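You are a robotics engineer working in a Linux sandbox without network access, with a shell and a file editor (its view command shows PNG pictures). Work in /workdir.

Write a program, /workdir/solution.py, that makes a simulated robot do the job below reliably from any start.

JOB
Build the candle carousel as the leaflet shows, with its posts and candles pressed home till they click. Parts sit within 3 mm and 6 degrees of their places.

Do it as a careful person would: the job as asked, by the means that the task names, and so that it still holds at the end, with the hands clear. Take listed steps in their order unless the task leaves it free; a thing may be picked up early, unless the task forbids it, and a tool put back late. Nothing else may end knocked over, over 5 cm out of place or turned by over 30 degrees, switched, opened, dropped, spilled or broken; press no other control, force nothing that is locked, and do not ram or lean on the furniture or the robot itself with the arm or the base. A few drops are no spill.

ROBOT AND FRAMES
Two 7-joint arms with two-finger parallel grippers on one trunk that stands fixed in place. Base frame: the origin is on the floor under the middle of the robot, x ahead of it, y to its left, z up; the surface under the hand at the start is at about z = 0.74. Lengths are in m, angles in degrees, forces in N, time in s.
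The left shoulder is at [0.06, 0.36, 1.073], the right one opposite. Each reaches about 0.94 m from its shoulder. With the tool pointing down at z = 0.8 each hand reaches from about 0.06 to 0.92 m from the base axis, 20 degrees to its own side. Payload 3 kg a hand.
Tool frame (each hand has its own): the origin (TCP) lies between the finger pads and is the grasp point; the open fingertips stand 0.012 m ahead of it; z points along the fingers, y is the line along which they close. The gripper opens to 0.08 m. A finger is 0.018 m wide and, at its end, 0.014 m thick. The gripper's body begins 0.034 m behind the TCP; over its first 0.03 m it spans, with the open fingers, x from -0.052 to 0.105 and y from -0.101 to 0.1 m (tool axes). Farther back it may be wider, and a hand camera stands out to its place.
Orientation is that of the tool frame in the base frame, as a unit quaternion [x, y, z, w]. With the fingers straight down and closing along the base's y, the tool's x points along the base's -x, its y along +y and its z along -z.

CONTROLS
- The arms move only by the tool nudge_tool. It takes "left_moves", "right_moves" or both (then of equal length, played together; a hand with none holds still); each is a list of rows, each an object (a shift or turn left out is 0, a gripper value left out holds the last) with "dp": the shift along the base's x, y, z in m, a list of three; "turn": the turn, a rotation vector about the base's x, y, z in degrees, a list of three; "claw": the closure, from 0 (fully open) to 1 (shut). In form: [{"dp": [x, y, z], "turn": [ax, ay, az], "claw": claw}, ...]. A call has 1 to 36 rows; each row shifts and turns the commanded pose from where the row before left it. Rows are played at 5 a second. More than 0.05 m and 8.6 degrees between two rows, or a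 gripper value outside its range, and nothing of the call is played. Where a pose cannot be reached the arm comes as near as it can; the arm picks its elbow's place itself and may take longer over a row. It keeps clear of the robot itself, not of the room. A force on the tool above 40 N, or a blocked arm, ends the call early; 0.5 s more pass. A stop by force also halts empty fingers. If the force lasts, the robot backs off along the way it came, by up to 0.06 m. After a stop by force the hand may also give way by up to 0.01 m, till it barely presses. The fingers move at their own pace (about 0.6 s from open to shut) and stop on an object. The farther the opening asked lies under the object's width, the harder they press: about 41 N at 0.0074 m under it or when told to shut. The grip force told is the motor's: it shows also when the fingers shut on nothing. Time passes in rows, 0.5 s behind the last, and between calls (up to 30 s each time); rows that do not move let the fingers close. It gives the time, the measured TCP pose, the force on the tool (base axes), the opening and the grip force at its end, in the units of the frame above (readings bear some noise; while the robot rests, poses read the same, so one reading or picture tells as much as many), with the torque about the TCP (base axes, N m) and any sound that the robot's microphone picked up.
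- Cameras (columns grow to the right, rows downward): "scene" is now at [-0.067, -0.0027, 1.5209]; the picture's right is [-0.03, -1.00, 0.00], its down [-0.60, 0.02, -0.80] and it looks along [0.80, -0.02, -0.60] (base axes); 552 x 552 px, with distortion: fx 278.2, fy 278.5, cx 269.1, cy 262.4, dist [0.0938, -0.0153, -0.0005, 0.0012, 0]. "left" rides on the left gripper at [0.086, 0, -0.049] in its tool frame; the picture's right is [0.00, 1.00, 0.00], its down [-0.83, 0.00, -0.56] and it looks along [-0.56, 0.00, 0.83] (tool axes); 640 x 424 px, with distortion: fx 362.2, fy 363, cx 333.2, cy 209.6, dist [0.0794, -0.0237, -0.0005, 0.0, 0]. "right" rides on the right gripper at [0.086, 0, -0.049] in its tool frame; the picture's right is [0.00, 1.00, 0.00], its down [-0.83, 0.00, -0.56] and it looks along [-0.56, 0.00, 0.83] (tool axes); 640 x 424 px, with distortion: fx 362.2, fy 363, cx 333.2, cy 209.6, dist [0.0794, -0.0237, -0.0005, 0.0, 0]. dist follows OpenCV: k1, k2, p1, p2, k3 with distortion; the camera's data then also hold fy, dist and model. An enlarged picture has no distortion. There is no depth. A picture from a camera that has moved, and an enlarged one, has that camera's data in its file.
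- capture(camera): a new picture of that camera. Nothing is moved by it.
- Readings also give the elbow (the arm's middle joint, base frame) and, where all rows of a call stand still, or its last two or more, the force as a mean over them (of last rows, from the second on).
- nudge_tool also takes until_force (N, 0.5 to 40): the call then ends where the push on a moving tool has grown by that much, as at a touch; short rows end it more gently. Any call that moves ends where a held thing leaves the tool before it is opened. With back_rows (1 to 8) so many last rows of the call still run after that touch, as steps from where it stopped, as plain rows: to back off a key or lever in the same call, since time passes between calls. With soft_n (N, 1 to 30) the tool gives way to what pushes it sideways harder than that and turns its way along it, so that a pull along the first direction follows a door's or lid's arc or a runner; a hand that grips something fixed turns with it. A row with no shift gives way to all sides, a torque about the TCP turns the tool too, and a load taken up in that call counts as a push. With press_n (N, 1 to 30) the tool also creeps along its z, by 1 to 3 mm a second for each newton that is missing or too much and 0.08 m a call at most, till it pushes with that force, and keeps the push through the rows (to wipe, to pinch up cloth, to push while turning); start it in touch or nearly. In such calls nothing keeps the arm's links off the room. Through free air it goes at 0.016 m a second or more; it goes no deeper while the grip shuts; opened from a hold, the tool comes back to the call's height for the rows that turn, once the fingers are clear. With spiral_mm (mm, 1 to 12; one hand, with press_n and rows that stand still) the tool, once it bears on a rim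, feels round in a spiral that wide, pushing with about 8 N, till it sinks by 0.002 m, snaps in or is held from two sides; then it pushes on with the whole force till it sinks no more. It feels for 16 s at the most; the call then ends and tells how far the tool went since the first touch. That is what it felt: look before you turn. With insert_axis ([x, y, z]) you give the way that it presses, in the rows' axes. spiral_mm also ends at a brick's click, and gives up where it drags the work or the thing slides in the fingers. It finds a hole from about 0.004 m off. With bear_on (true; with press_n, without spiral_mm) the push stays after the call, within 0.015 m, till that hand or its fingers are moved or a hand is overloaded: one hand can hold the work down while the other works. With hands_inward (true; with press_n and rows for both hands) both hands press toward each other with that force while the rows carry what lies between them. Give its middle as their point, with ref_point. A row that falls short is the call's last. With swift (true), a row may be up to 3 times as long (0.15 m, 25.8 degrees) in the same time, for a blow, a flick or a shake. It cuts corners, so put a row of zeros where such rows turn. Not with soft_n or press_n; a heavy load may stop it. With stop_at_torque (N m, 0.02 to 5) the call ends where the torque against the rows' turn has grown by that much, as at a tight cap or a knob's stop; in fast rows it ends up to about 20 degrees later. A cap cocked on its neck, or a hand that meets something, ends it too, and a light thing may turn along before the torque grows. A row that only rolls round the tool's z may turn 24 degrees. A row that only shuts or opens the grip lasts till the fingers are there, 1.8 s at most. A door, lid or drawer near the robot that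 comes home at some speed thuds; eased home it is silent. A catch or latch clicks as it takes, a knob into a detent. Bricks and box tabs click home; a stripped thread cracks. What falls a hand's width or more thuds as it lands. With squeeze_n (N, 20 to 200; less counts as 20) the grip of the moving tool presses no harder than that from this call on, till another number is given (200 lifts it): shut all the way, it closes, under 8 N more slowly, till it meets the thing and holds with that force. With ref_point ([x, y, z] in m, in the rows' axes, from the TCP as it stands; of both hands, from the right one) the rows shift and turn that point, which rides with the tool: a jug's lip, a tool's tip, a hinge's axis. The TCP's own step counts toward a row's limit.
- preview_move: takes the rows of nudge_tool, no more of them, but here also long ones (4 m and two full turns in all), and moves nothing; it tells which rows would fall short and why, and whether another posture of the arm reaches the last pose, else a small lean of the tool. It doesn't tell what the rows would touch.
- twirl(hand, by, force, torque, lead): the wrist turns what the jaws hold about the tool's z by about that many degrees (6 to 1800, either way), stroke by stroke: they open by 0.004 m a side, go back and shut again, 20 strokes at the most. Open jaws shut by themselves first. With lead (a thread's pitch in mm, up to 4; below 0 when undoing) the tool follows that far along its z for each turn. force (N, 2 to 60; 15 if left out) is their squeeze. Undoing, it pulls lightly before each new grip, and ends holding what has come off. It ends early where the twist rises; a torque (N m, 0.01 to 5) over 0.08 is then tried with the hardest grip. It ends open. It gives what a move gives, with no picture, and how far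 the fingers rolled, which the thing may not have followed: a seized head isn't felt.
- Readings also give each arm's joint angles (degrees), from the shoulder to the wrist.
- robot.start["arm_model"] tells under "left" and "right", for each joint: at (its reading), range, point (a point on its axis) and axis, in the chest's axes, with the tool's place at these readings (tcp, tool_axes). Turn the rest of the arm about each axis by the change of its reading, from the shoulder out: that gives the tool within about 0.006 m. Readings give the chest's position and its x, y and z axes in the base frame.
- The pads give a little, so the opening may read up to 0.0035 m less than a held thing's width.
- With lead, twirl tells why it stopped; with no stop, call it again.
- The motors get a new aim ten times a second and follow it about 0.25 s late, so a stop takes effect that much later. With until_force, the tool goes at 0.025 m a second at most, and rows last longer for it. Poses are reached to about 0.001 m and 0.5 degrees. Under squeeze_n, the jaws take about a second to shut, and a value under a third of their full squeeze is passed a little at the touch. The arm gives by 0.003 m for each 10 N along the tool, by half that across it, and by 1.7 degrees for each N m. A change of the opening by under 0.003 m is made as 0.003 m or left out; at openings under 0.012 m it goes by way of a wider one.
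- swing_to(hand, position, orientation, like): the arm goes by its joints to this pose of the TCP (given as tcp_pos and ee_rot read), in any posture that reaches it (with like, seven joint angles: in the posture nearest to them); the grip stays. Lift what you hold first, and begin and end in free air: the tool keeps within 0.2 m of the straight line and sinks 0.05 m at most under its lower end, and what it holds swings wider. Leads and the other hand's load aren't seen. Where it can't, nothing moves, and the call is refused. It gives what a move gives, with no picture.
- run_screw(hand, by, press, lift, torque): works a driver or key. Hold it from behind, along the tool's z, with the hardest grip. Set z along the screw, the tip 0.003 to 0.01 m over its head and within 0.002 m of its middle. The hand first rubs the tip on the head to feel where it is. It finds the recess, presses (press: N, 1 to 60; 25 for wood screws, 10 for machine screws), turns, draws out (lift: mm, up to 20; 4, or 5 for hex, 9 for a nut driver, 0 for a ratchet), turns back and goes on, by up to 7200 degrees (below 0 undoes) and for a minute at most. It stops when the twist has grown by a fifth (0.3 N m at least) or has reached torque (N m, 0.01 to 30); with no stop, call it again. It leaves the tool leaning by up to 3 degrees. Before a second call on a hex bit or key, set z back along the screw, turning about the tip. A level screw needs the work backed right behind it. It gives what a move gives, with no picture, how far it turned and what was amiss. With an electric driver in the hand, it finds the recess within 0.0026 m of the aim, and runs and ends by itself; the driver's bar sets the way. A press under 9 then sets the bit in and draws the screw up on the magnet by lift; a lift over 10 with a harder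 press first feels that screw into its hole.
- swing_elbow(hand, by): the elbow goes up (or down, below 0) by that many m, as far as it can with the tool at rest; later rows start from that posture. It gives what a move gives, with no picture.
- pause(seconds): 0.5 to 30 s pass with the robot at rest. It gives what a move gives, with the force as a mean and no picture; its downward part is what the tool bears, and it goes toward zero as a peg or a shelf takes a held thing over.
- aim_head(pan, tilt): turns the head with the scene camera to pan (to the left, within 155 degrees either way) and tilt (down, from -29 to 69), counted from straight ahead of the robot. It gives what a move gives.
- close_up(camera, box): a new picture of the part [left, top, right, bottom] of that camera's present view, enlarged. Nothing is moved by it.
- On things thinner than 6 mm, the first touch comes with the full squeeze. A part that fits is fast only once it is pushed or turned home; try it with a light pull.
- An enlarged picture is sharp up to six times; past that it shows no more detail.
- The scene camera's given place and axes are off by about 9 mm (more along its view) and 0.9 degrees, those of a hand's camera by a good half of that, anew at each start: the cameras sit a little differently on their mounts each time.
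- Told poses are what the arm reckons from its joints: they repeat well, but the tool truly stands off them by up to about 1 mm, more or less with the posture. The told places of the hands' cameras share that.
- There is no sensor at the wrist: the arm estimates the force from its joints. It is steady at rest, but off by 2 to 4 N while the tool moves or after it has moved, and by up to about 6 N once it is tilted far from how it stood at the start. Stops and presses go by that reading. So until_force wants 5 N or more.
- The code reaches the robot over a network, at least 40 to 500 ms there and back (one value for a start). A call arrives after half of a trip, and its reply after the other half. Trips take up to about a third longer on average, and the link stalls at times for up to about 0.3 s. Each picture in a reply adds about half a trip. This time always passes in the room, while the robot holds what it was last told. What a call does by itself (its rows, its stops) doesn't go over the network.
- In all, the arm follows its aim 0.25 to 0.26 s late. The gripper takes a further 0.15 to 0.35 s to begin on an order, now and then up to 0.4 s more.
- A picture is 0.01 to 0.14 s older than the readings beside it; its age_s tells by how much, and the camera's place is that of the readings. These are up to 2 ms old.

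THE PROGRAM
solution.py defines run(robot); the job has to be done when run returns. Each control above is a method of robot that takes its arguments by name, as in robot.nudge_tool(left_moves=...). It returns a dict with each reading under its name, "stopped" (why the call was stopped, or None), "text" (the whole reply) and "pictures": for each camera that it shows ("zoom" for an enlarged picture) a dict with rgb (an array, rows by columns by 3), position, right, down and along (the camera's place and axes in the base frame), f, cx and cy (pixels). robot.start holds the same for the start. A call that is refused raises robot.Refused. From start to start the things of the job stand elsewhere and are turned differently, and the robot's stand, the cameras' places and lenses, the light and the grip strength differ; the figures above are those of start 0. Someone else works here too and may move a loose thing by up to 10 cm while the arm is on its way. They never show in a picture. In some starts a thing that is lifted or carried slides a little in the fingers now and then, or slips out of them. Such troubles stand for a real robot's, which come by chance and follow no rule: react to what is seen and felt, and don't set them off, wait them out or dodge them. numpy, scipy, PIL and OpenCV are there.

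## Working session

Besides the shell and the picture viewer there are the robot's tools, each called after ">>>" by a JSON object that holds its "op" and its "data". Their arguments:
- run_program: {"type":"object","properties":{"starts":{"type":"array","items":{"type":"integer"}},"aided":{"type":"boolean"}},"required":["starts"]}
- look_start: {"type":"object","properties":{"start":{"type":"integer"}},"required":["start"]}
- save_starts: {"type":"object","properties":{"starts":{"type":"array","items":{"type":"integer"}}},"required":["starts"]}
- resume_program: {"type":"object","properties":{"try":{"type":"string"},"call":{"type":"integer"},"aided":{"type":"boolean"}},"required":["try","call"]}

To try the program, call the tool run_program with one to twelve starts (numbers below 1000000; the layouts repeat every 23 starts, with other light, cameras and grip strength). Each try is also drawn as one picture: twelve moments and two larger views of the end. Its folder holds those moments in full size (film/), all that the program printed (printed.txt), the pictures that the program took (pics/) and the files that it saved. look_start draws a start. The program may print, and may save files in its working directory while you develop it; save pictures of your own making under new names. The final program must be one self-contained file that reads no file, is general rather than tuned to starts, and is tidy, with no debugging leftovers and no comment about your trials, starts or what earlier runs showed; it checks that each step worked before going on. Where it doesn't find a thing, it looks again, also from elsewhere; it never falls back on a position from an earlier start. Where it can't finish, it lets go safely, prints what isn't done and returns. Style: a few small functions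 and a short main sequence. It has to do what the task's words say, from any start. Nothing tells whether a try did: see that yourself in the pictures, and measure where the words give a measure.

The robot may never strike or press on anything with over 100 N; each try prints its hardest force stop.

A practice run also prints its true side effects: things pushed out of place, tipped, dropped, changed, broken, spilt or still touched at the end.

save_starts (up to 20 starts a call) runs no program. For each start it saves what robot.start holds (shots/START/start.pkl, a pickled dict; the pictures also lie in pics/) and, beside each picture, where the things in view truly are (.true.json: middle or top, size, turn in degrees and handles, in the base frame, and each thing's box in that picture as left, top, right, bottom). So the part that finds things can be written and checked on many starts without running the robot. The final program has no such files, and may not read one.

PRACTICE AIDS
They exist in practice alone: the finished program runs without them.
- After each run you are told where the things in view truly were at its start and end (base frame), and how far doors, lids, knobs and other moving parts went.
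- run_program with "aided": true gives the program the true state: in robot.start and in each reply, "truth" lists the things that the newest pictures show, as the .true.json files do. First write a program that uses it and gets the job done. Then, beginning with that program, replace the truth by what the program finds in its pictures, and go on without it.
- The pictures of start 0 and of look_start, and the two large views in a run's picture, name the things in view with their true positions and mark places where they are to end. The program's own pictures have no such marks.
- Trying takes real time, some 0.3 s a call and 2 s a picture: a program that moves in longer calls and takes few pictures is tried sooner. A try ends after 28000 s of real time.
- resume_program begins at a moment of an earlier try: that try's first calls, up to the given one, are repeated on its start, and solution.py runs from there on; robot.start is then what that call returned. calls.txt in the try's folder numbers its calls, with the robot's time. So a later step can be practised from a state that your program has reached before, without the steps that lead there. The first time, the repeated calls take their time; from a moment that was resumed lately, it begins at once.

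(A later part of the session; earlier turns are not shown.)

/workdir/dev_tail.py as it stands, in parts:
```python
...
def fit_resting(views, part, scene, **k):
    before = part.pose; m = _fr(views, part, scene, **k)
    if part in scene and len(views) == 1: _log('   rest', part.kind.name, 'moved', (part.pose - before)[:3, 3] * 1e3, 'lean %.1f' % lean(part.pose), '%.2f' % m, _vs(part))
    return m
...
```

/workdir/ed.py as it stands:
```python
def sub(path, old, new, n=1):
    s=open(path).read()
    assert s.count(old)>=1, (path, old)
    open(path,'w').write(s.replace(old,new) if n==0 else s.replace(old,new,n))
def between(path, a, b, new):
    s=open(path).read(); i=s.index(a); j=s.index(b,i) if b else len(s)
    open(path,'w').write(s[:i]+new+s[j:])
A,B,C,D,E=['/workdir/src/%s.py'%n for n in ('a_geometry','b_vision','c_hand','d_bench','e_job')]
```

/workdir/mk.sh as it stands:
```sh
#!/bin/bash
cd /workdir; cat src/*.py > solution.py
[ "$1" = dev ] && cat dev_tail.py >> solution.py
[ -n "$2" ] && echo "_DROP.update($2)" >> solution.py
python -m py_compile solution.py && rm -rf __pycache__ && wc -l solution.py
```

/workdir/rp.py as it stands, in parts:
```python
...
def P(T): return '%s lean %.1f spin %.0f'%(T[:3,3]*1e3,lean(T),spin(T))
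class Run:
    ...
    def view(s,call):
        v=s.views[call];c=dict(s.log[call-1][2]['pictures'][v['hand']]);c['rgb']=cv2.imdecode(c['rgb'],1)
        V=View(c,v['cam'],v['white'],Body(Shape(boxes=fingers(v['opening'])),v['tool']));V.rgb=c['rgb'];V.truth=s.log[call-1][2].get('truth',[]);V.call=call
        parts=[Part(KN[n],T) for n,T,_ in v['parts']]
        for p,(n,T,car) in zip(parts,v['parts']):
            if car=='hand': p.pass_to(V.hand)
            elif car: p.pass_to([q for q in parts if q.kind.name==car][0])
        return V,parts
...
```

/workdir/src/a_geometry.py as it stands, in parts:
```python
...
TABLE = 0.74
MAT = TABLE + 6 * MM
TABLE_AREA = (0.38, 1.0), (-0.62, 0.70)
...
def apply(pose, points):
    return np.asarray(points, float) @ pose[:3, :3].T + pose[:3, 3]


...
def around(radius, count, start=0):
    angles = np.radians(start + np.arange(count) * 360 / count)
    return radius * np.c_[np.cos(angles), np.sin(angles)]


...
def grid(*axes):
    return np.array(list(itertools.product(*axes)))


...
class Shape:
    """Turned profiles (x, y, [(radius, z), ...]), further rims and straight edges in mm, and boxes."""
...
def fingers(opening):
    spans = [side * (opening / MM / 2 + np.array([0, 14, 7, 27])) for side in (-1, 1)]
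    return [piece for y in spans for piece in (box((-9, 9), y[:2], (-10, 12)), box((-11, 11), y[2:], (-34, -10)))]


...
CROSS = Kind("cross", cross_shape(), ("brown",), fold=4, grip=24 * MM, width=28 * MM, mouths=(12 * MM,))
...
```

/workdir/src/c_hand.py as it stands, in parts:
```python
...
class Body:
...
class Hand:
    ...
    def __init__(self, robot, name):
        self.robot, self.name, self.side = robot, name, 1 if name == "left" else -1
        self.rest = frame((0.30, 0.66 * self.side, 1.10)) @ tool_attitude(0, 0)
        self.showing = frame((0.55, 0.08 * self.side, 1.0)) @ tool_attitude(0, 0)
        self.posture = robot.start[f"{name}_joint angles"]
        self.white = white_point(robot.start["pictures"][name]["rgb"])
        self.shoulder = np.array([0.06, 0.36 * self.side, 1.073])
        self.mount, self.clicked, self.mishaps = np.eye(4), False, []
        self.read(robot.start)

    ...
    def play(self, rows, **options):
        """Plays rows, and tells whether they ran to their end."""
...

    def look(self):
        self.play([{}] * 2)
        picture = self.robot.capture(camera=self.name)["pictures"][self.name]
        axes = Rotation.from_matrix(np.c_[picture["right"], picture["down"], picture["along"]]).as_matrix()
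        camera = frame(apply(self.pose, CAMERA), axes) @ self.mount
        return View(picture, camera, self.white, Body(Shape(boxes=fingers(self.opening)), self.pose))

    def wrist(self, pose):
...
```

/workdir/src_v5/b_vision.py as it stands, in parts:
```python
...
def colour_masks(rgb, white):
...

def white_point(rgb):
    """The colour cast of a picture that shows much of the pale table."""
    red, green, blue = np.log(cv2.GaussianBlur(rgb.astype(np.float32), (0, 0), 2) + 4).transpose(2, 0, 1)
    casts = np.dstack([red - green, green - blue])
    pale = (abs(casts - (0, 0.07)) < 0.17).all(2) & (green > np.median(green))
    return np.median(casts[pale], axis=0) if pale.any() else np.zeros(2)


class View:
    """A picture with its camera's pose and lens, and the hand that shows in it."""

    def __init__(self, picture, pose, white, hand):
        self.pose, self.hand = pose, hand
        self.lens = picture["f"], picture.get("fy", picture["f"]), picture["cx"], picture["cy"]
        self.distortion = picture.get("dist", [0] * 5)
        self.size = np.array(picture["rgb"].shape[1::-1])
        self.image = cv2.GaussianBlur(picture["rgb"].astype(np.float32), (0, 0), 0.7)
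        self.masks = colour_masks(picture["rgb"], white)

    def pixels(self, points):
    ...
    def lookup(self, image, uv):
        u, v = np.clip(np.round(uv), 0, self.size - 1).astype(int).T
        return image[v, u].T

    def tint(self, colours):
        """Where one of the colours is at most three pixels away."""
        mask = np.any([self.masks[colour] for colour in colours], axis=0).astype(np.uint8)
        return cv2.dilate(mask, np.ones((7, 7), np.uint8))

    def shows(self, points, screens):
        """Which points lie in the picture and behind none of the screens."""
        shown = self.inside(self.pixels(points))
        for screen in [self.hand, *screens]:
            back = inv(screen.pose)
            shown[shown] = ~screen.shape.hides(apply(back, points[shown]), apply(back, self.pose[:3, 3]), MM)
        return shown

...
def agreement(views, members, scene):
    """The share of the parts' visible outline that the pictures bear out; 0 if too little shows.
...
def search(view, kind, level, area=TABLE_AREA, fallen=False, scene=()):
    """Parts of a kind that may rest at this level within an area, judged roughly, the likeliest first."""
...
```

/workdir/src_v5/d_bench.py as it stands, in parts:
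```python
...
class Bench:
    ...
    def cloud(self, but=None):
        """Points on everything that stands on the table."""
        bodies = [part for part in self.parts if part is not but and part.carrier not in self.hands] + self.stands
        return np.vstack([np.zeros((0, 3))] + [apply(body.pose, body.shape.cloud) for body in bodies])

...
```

View /tmp/m.png

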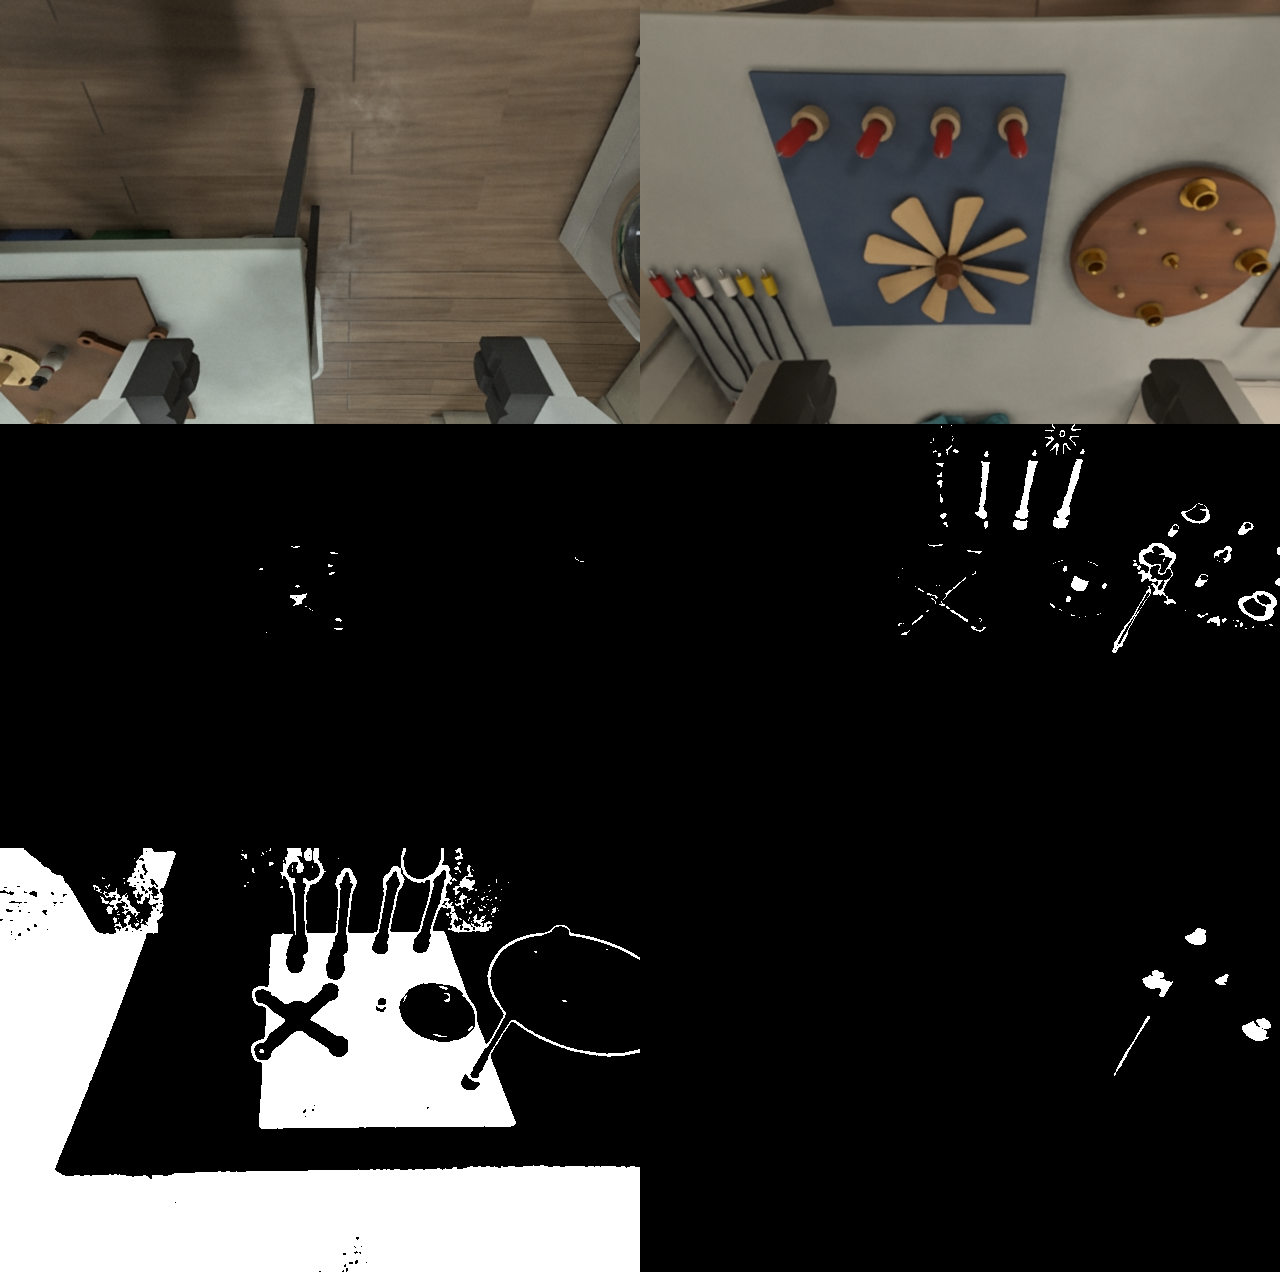

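```bash
cd /workdir; ls -d runs/*/ | wc -l; ls runs/*/log.pkl | awk -F/ '{print $2}' | awk -F_ '{print $2}' | sort -u | wc -l; cat > /tmp/c3.py <<'EOF'
from rp import *
import os
np.set_printoptions(precision=3,floatmode='fixed')
seen=set()
def cast(V,pts):
    uv=V.pixels(pts[V.shows(pts,[])]); L=np.log(cv2.GaussianBlur(V.rgb.astype(np.float32),(0,0),2)+4)
    r,g,b=np.array([V.lookup(L[...,k],uv) for k in range(3)]); return np.c_[r-g,g-b],g
for d in sorted(glob.glob('runs/*/log.pkl'),reverse=True):
    name=d.split('/')[1]; st=name.split('_')[1]
    if st in seen or not st.startswith('start'): continue
    try:
        R=Run(name); calls=sorted(R.views)
        if R.start['t']>0: continue
        out=[]
        for h in('left','right'):
            c=[c for c in calls if R.views[c]['hand']==h][0]
            V,_=R.view(c)
            base=[t for t in V.truth if 'base' in t['name']][0]['centre']
            ring=np.c_[around(0.12,60)+base[:2],np.full(60,TABLE)]
            cs,g=cast(V,ring); true=np.median(cs[g>np.percentile(g,50)],0)
            cs,g=cast(V,grid(*(np.arange(*s,0.01) for s in TABLE_AREA),[TABLE]))
            new=np.median(cs[g>np.percentile(g,70)],0)
            out.append('%s true %s start %s look %s geo %s'%(h[0],true,R.views[c]['white']-true,white_point(V.rgb)-true,new-true))
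        seen.add(st); print(name.ljust(13),' | '.join(out),flush=True)
    except Exception as e: print(name,'x',repr(e)[:50])
EOF
timeout 560 python /tmp/c3.py
```

```text
106
68
038_start148  l true [-0.004  0.079] start [0.006 0.008] look [0.003 0.007] geo [0.005 0.009] | r true [0.022 0.112] start [0.000 0.005] look [0.002 0.006] geo [-0.001  0.001]
038_start146  l true [0.019 0.105] start [0.006 0.007] look [0.003 0.005] geo [0.003 0.004] | r true [0.004 0.089] start [-0.000  0.008] look [0.001 0.008] geo [-0.002 -0.001]
038_start142  l true [0.026 0.060] start [0.000 0.007] look [-0.005 -0.001] geo [-0.002  0.001] | r true [0.011 0.064] start [-0.004  0.002] look [-0.003  0.006] geo [-0.005 -0.002]
038_start139  l true [-0.055  0.040] start [0.178 0.132] look [0.005 0.009] geo [0.004 0.008] | r true [0.034 0.090] start [-0.001  0.006] look [-0.000  0.006] geo [-0.002  0.002]
036_start122  l true [-0.004  0.033] start [0.005 0.011] look [0.001 0.006] geo [0.004 0.008] | r true [0.017 0.060] start [-0.006  0.002] look [-0.005  0.003] geo [-0.005 -0.001]
036_start120  l true [0.007 0.088] start [0.008 0.008] look [0.003 0.007] geo [0.006 0.008] | r true [-0.010  0.067] start [-0.001  0.010] look [-0.000  0.006] geo [-0.002  0.000]
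036_start119  l true [0.002 0.070] start [0.003 0.014] look [0.001 0.007] geo [0.004 0.007] | r true [0.003 0.040] start [0.002 0.010] look [0.000 0.008] geo [0.000 0.000]
036_start117  l true [0.032 0.100] start [0.006 0.003] look [0.005 0.002] geo [0.005 0.001] | r true [0.058 0.119] start [0.003 0.000] look [0.004 0.001] geo [ 0.001 -0.003]
036_start116  l true [0.016 0.069] start [0.006 0.011] look [0.004 0.010] geo [0.004 0.008] | r true [0.009 0.068] start [-0.003  0.003] look [-0.000  0.005] geo [-0.002  0.001]
036_start115  l true [0.012 0.077] start [0.009 0.007] look [0.003 0.004] geo [0.005 0.003] | r true [0.071 0.117] start [-0.002  0.003] look [-0.004  0.000] geo [-0.007 -0.006]
035_start99   l true [-0.010  0.053] start [0.006 0.009] look [0.003 0.003] geo [0.004 0.006] | r true [-0.041  0.020] start [-0.002  0.004] look [-0.002  0.002] geo [-0.001  0.001]
035_start98   l true [-0.003  0.071] start [0.005 0.006] look [0.004 0.005] geo [0.004 0.005] | r true [0.015 0.080] start [0.000 0.006] look [0.000 0.005] geo [-0.002  0.000]
035_start97   l true [-0.004  0.088] start [0.010 0.011] look [0.003 0.009] geo [0.006 0.010] | r true [-0.074  0.041] start [-0.000  0.005] look [0.001 0.003] geo [-0.001 -0.002]
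035_start96   l true [-0.005  0.049] start [-0.004  0.005] look [-0.007  0.000] geo [-0.004  0.003] | r true [0.013 0.051] start [-0.002  0.007] look [-0.002  0.007] geo [-0.003  0.002]
035_start95   l true [-0.001  0.068] start [0.002 0.012] look [-0.000  0.007] geo [0.001 0.009] | r true [0.016 0.064] start [-0.003  0.009] look [-0.003  0.005] geo [-0.004  0.002]
035_start94   l true [0.019 0.071] start [0.004 0.013] look [0.003 0.007] geo [0.004 0.007] | r true [-0.050  0.046] start [-0.004  0.006] look [-0.003  0.004] geo [-0.004 -0.001]
035_start93   l true [-0.009  0.081] start [0.008 0.007] look [0.005 0.005] geo [0.005 0.004] | r true [0.004 0.083] start [-0.005  0.004] look [-0.002  0.005] geo [-0.004  0.001]
035_start92   l true [0.036 0.057] start [0.003 0.011] look [0.002 0.006] geo [0.003 0.006] | r true [0.008 0.053] start [-0.001  0.002] look [-0.000  0.003] geo [-0.002 -0.001]
035_start103  l true [0.001 0.076] start [0.011 0.017] look [0.004 0.009] geo [0.004 0.009] | r true [0.052 0.103] start [-0.003  0.005] look [-0.003  0.003] geo [-0.004 -0.003]
035_start102  l true [0.032 0.100] start [0.004 0.007] look [-0.000  0.003] geo [0.002 0.004] | r true [0.054 0.102] start [0.001 0.008] look [0.002 0.005] geo [0.001 0.002]
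035_start101  l true [0.002 0.068] start [0.002 0.010] look [0.000 0.006] geo [0.002 0.006] | r true [-0.008  0.045] start [0.000 0.008] look [0.000 0.007] geo [-0.000  0.001]
035_start100  l true [-0.020  0.093] start [0.005 0.008] look [-0.000  0.005] geo [-0.000  0.004] | r true [0.018 0.114] start [0.002 0.012] look [0.003 0.006] geo [0.000 0.001]
031_start80   l true [0.031 0.088] start [0.015 0.010] look [0.005 0.005] geo [0.004 0.005] | r true [0.024 0.076] start [-0.000  0.006] look [0.000 0.005] geo [-0.002  0.002]
031_start79   l true [0.043 0.084] start [0.001 0.007] look [-0.001  0.007] geo [0.001 0.009] | r true [0.018 0.084] start [-0.002  0.008] look [-0.002  0.005] geo [-0.004 -0.000]
031_start78   l true [0.051 0.106] start [0.003 0.011] look [-0.002  0.005] geo [-0.001  0.004] | r true [0.022 0.097] start [0.004 0.009] look [0.005 0.007] geo [ 0.002 -0.000]
031_start77   l true [0.029 0.059] start [0.000 0.011] look [-0.002  0.006] geo [-0.000  0.005] | r true [0.039 0.091] start [-0.002  0.006] look [0.000 0.009] geo [-0.001  0.004]
031_start76   l true [0.057 0.101] start [0.005 0.005] look [0.001 0.005] geo [0.003 0.005] | r true [-0.032  0.047] start [-0.001  0.007] look [-0.001  0.002] geo [-0.002 -0.000]
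031_start75   l true [-0.043  0.025] start [0.003 0.011] look [0.003 0.008] geo [0.002 0.005] | r true [0.018 0.062] start [-0.001  0.005] look [0.002 0.006] geo [-0.000  0.001]
031_start74   l true [-0.000  0.059] start [0.007 0.010] look [0.001 0.004] geo [0.005 0.006] | r true [-0.002  0.047] start [-0.000  0.007] look [0.001 0.006] geo [-0.001  0.002]
031_start73   l true [-0.007  0.046] start [0.001 0.012] look [-0.001  0.005] geo [0.001 0.006] | r true [-0.019  0.031] start [0.001 0.009] look [0.001 0.010] geo [0.000 0.003]
031_start72   l true [0.014 0.067] start [0.007 0.002] look [0.003 0.000] geo [0.007 0.001] | r true [0.026 0.072] start [-0.005  0.004] look [-0.005  0.001] geo [-0.005 -0.002]
031_start71   l true [0.033 0.075] start [0.005 0.006] look [0.003 0.004] geo [0.004 0.005] | r true [-0.015  0.054] start [-0.004  0.003] look [-0.004  0.002] geo [-0.006 -0.000]
031_start70   l true [-0.030  0.058] start [0.007 0.009] look [0.003 0.006] geo [0.003 0.005] | r true [0.053 0.083] start [-0.002  0.006] look [-0.000  0.005] geo [-0.003  0.001]
031_start69   l true [0.024 0.104] start [0.003 0.001] look [0.002 0.001] geo [ 0.001 -0.002] | r true [0.028 0.099] start [0.000 0.003] look [0.001 0.002] geo [-0.003 -0.004]
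030_start57   l true [-0.047  0.026] start [0.002 0.014] look [0.002 0.011] geo [0.002 0.008] | r true [-0.042  0.016] start [-0.000  0.006] look [0.000 0.007] geo [-0.001  0.001]
030_start56   l true [-0.001  0.061] start [0.000 0.008] look [-0.001  0.006] geo [0.002 0.008] | r true [-0.000  0.054] start [-0.003  0.009] look [-0.005  0.003] geo [-0.005 -0.003]
030_start53   l true [0.024 0.075] start [0.002 0.008] look [0.000 0.005] geo [0.003 0.004] | r true [0.015 0.077] start [-0.003  0.009] look [-0.003  0.002] geo [-0.004 -0.002]
030_start52   l true [-0.007  0.021] start [0.005 0.009] look [0.004 0.008] geo [0.005 0.006] | r true [0.027 0.049] start [-0.004  0.008] look [-0.003  0.007] geo [-0.005 -0.000]
030_start48   l true [0.005 0.073] start [0.003 0.009] look [0.001 0.006] geo [0.002 0.006] | r true [0.027 0.074] start [-0.003  0.007] look [-0.002  0.004] geo [-0.003 -0.001]
030_start34   l true [-0.021  0.017] start [0.004 0.015] look [0.003 0.011] geo [0.002 0.009] | r true [0.056 0.052] start [-0.003  0.005] look [-0.002  0.007] geo [-0.003  0.002]
030_start30   l true [0.018 0.080] start [0.004 0.010] look [0.003 0.010] geo [0.004 0.010] | r true [-0.007  0.083] start [-0.002  0.004] look [-0.002  0.003] geo [-0.003 -0.000]
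029_start55   l true [0.026 0.066] start [0.002 0.012] look [-0.001  0.005] geo [0.000 0.004] | r true [0.021 0.048] start [0.001 0.006] look [0.002 0.005] geo [0.002 0.001]
029_start51   l true [0.034 0.086] start [0.002 0.007] look [-0.003  0.004] geo [-0.001  0.004] | r true [0.019 0.113] start [-0.001  0.005] look [0.001 0.004] geo [-0.002 -0.000]
028_start50   l true [-0.079  0.022] start [0.005 0.008] look [-0.001  0.006] geo [0.002 0.008] | r true [-0.020  0.075] start [0.002 0.006] look [0.002 0.009] geo [0.000 0.001]
028_start49   l true [0.010 0.088] start [0.006 0.004] look [0.004 0.002] geo [0.007 0.004] | r true [0.018 0.112] start [-0.001  0.005] look [-0.001  0.002] geo [-0.002 -0.001]
028_start47   l true [0.057 0.124] start [0.006 0.006] look [0.003 0.004] geo [0.003 0.002] | r true [0.034 0.110] start [-0.005  0.001] look [-0.004  0.002] geo [-0.006 -0.002]
028_start31   l true [-0.025  0.062] start [0.007 0.010] look [0.002 0.007] geo [0.002 0.006] | r true [0.014 0.080] start [-0.003  0.010] look [-0.002  0.007] geo [-0.004  0.002]
028_start29   l true [0.024 0.099] start [0.005 0.006] look [0.004 0.004] geo [0.003 0.003] | r true [0.019 0.082] start [0.002 0.009] look [0.002 0.004] geo [-0.001  0.001]
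028_start28   l true [0.017 0.096] start [0.006 0.009] look [-0.001  0.006] geo [0.001 0.007] | r true [-0.005  0.088] start [0.001 0.008] look [0.000 0.003] geo [-0.002 -0.003]
028_start23   l true [-0.002  0.082] start [0.005 0.005] look [0.003 0.004] geo [0.003 0.003] | r true [0.008 0.089] start [-0.001  0.009] look [-0.001  0.004] geo [-0.003 -0.001]
024_start8    l true [0.044 0.102] start [0.007 0.010] look [0.002 0.006] geo [0.003 0.005] | r true [0.042 0.102] start [-0.003  0.006] look [-0.000  0.007] geo [-0.003  0.001]
024_start33   l true [-0.002  0.089] start [0.003 0.005] look [-0.002  0.003] geo [0.001 0.005] | r true [0.022 0.113] start [-0.004  0.007] look [-0.004  0.004] geo [-0.008 -0.002]
024_start32   l true [0.022 0.101] start [0.004 0.009] look [-0.001  0.004] geo [-0.001  0.002] | r true [-0.020  0.049] start [-0.002  0.007] look [-0.001  0.006] geo [-0.005  0.000]
024_start26   l true [0.003 0.068] start [0.000 0.007] look [-0.001  0.002] geo [0.000 0.006] | r true [0.013 0.051] start [-0.003  0.007] look [-0.004  0.003] geo [-0.005  0.001]
024_start25   l true [0.004 0.068] start [0.004 0.011] look [0.003 0.008] geo [0.004 0.009] | r true [0.027 0.067] start [-0.007  0.002] look [-0.006  0.002] geo [-0.007 -0.003]
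024_start24   l true [0.058 0.098] start [0.002 0.014] look [0.000 0.007] geo [0.001 0.009] | r true [0.061 0.073] start [-0.003  0.001] look [-0.002  0.004] geo [-0.003 -0.000]
023_start9    l true [-0.001  0.062] start [0.002 0.011] look [-0.003  0.001] geo [-0.001  0.001] | r true [0.020 0.067] start [0.002 0.009] look [0.002 0.008] geo [ 0.000 -0.001]
023_start6    l true [-0.013  0.064] start [0.007 0.004] look [0.004 0.003] geo [0.004 0.001] | r true [0.018 0.092] start [-0.005  0.004] look [-0.002  0.004] geo [-0.004 -0.000]
023_start27   l true [0.024 0.053] start [0.001 0.003] look [-0.005 -0.003] geo [-0.002 -0.000] | r true [0.037 0.108] start [-0.006  0.001] look [-0.007  0.003] geo [-0.011 -0.006]
023_start11   l true [-0.015  0.078] start [0.005 0.007] look [0.003 0.004] geo [0.002 0.002] | r true [0.017 0.100] start [-0.003  0.004] look [-0.001  0.005] geo [-0.004 -0.001]
023_start10   l true [0.003 0.075] start [0.005 0.011] look [0.001 0.008] geo [0.005 0.010] | r true [0.026 0.085] start [-0.001  0.004] look [0.001 0.004] geo [-0.001 -0.002]
019_start7    l true [0.015 0.079] start [0.004 0.005] look [0.001 0.003] geo [0.003 0.004] | r true [-0.005  0.075] start [-0.002  0.005] look [-0.001  0.003] geo [-0.002  0.001]
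019_start5    l true [-0.060  0.079] start [0.006 0.004] look [-0.001  0.001] geo [0.003 0.002] | r true [0.013 0.087] start [-0.006  0.004] look [-0.003  0.005] geo [-0.006  0.000]
014_start4    l true [-0.017  0.038] start [0.000 0.008] look [-0.003  0.002] geo [-0.000  0.004] | r true [-0.019  0.064] start [0.003 0.004] look [0.004 0.006] geo [0.002 0.001]
014_start3    l true [0.030 0.078] start [0.002 0.007] look [0.001 0.005] geo [0.002 0.007] | r true [-0.007  0.053] start [-0.006  0.003] look [-0.005  0.002] geo [-0.006 -0.002]
014_start2    l true [0.009 0.086] start [0.004 0.005] look [0.003 0.003] geo [0.003 0.002] | r true [-0.014  0.060] start [-0.003  0.003] look [-0.001  0.003] geo [-0.003 -0.001]
014_start1    l true [0.017 0.068] start [0.001 0.010] look [0.001 0.007] geo [0.001 0.005] | r true [-0.028  0.038] start [0.004 0.012] look [0.005 0.010] geo [0.003 0.004]
012_start0    l true [-0.014  0.058] start [0.005 0.012] look [0.003 0.007] geo [0.003 0.008] | r true [-0.005  0.057] start [-0.001  0.003] look [0.000 0.003] geo [-0.002 -0.002]
```

```bash
cd /workdir; cat > /tmp/e2.py <<'EOF'
from ed import *
between(B, 'def white_point(rgb):', 'class View:', '')
sub(B, '''        self.masks = colour_masks(picture["rgb"], white)
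''', '''        self.white = self.table_cast() if white is None else white
        self.masks = colour_masks(picture["rgb"], self.white)

    def table_cast(self):
        """The picture's colour cast, from the brightest of what shows where the pale table is."""
        points = grid(*(np.arange(low, high, 0.01) for low, high in TABLE_AREA), [TABLE])
        red, green, blue = np.log(self.lookup(self.image, self.pixels(points[self.shows(points, [])])).T + 4)
        return np.median(np.c_[red - green, green - blue][green >= np.percentile(green, 70)], axis=0)
''')
sub(C, '''        self.white = white_point(robot.start["pictures"][name]["rgb"])
''', '')
sub(C, '''        self.mount, self.clicked, self.mishaps = np.eye(4), False, []
''', '''        self.mount, self.white, self.clicked, self.mishaps = np.eye(4), None, False, []
''')
sub(C, '''    def look(self):
        self.play([{}] * 2)''', '''    def look(self):
        """Takes a picture; the first, from over the table, sets the camera's white balance."""
        self.play([{}] * 2)''')
sub(C, '''        return View(picture, camera, self.white, Body(Shape(boxes=fingers(self.opening)), self.pose))
''', '''        view = View(picture, camera, self.white, Body(Shape(boxes=fingers(self.opening)), self.pose))
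        self.white = view.white
        return view
''')
EOF
python /tmp/e2.py; ./mk.sh; cat > /tmp/c4.py <<'EOF'
from rp import *
import collections
np.set_printoptions(precision=3,floatmode='fixed')
seen=set(); S=collections.defaultdict(list)
def tinted(views, part, scene):
    points = apply(part.pose, part.shape.cloud[part.shape.cloud[:, 2] >= part.kind.sunk])
    t = np.concatenate([view.lookup(view.tint(part.kind.colours), view.pixels(points[view.shows(points, scene)])) for view in views])
    return t.mean()
for d in sorted(glob.glob('runs/*/log.pkl'),reverse=True):
    name=d.split('/')[1]; st=name.split('_')[1]
    if st in seen or not st.startswith('start') or name<'028': continue
    R=Run(name); calls=sorted(R.views)
    if R.start['t']>0: continue
    seen.add(st)
    W={}
    for h in('left','right'):
        c=[c for c in calls if R.views[c]['hand']==h][0]
        R.views[c]['white']=None; W[h]=R.view(c)[0].white
    for c in calls: R.views[c]['white']=W[R.views[c]['hand']]
    k=next(i for i,c in enumerate(calls) if len(R.views[c]['parts'])>10)
    views=[R.view(c)[0] for c in calls[k-4:k]]; parts=R.view(calls[k])[1]
    if '139' in name:
        p=max(((fit_resting(views,p,parts,rise=5),p) for v in views for p in search(v,CROSS,MAT,scene=parts)),key=first)[1]; parts.append(p); print('139 cross',P(p.pose),W)
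    for p in parts:
        S[p.kind.name].append((agreement(views,[p],parts),tinted(views,p,parts),st))
    if '139' in name: print([(n,'%.2f %.2f'%v[0][:2]) for n,v in S.items()],[(n,'%.2f %.2f'%v[-1][:2]) for n,v in S.items()])
for n,v in S.items():
    print(n.ljust(11),'agree',[ '%.2f %s'%(a,s[5:]) for a,t,s in sorted(v)[:3]],'med %.2f'%np.median([x[0] for x in v]),'| tint',['%.2f %s'%(t,s[5:]) for a,t,s in sorted(v,key=lambda x:x[1])[:3]],'med %.2f'%np.median([x[1] for x in v]))
EOF
timeout 560 python /tmp/c4.py
```

```text
1430 solution.pyTraceback (most recent call last):
  File "/tmp/c4.py", line 18, in <module>
    R.views[c]['white']=None; W[h]=R.view(c)[0].white
                                   ~~~~~~^^^
  File "/workdir/rp.py", line 11, in view
    V=View(c,v['cam'],v['white'],Body(Shape(boxes=fingers(v['opening'])),v['tool']));V.rgb=c['rgb'];V.truth=s.log[call-1][2].get('truth',[]);V.call=call
  File "<string>", line 371, in __init__
  File "<string>", line 377, in table_cast
ValueError: too many values to unpack (expected 3)
```

```bash
cd /workdir; cat > /tmp/e3.py <<'EOF'
from ed import *
sub(B, 'self.shows(points, [])])).T + 4)', 'self.shows(points, [])])) + 4)')
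EOF
python /tmp/e3.py; ./mk.sh; timeout 560 python /tmp/c4.py
```

```text
1430 solution.py
139 cross [719.706 384.186 746.049] lean 0.0 spin 48 {'left': array([-0.051,  0.048], dtype=float32), 'right': array([0.032, 0.092], dtype=float32)}
[('base', '0.79 nan'), ('vane wheel', '0.92 1.00'), ('cross', '0.86 nan'), ('spindle', '0.82 nan'), ('snowman', '0.81 nan'), ('turntable', '0.79 nan'), ('post', '0.75 nan'), ('candle', '0.71 nan'), ('fir', '0.69 nan')] [('base', '0.75 nan'), ('vane wheel', '0.88 0.99'), ('cross', '0.89 nan'), ('spindle', '0.88 nan'), ('snowman', '0.84 nan'), ('turntable', '0.86 nan'), ('post', '0.87 nan'), ('candle', '0.68 nan'), ('fir', '0.79 nan')]/tmp/c4.py:8: RuntimeWarning: Mean of empty slice.
  return t.mean()
numpy/_core/_methods.py:144: RuntimeWarning: invalid value encountered in scalar divide
  ret = ret.dtype.type(ret / rcount)
Traceback (most recent call last):
  File "/tmp/c4.py", line 20, in <module>
    k=next(i for i,c in enumerate(calls) if len(R.views[c]['parts'])>10)
StopIteration
```

```bash
cd /workdir; sed -i 's/tinted(views,p,parts)/tinted(views,p,[q for q in parts if q is not p])/; s/k=next(i for i,c in enumerate(calls) if len(R.views\[c\]\[.parts.\])>10)/k=next((i for i,c in enumerate(calls) if len(R.views[c]["parts"])>10),None)\n    if k is None: continue/' /tmp/c4.py; timeout 570 python /tmp/c4.py
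```

```text
139 cross [719.706 384.186 746.049] lean 0.0 spin 48 {'left': array([-0.051,  0.048], dtype=float32), 'right': array([0.032, 0.092], dtype=float32)}
[('base', '0.79 1.00'), ('vane wheel', '0.92 0.95'), ('cross', '0.86 1.00'), ('spindle', '0.82 1.00'), ('snowman', '0.81 1.00'), ('turntable', '0.79 1.00'), ('post', '0.75 1.00'), ('candle', '0.71 0.98'), ('fir', '0.69 0.99')] [('base', '0.75 1.00'), ('vane wheel', '0.88 0.96'), ('cross', '0.89 1.00'), ('spindle', '0.88 1.00'), ('snowman', '0.84 1.00'), ('turntable', '0.86 1.00'), ('post', '0.87 1.00'), ('candle', '0.68 0.96'), ('fir', '0.79 0.97')]
base        agree ['0.66 75', '0.66 94', '0.67 93'] med 0.81 | tint ['0.98 115', '0.99 93', '0.99 94'] med 1.00
vane wheel  agree ['0.74 94', '0.84 49', '0.84 75'] med 0.92 | tint ['0.95 122', '0.95 99', '0.95 148'] med 0.96
cross       agree ['0.81 49', '0.83 72', '0.85 31'] med 0.91 | tint ['0.93 49', '0.95 72', '0.99 95'] med 1.00
spindle     agree ['0.77 96', '0.77 99', '0.80 76'] med 0.88 | tint ['0.99 74', '0.99 28', '1.00 72'] med 1.00
snowman     agree ['0.78 98', '0.78 31', '0.79 96'] med 0.85 | tint ['0.99 93', '0.99 70', '0.99 116'] med 1.00
turntable   agree ['0.74 94', '0.74 28', '0.77 73'] med 0.87 | tint ['1.00 148', '1.00 146', '1.00 142'] med 1.00
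post        agree ['0.60 97', '0.67 148', '0.69 28'] med 0.81 | tint ['0.99 77', '0.99 73', '0.99 75'] med 1.00
candle      agree ['0.58 28', '0.59 28', '0.61 28'] med 0.69 | tint ['0.95 139', '0.95 116', '0.96 139'] med 0.99
fir         agree ['0.60 95', '0.66 49', '0.68 28'] med 0.77 | tint ['0.96 70', '0.96 93', '0.96 47'] med 1.00
```

```bash
cd /workdir; ./mk.sh; cp solution.py solution_clean_v6.py; rm -rf src_v6; cp -r src src_v6; ./mk.sh dev
```

```text
1430 solution.py
1524 solution.py
```

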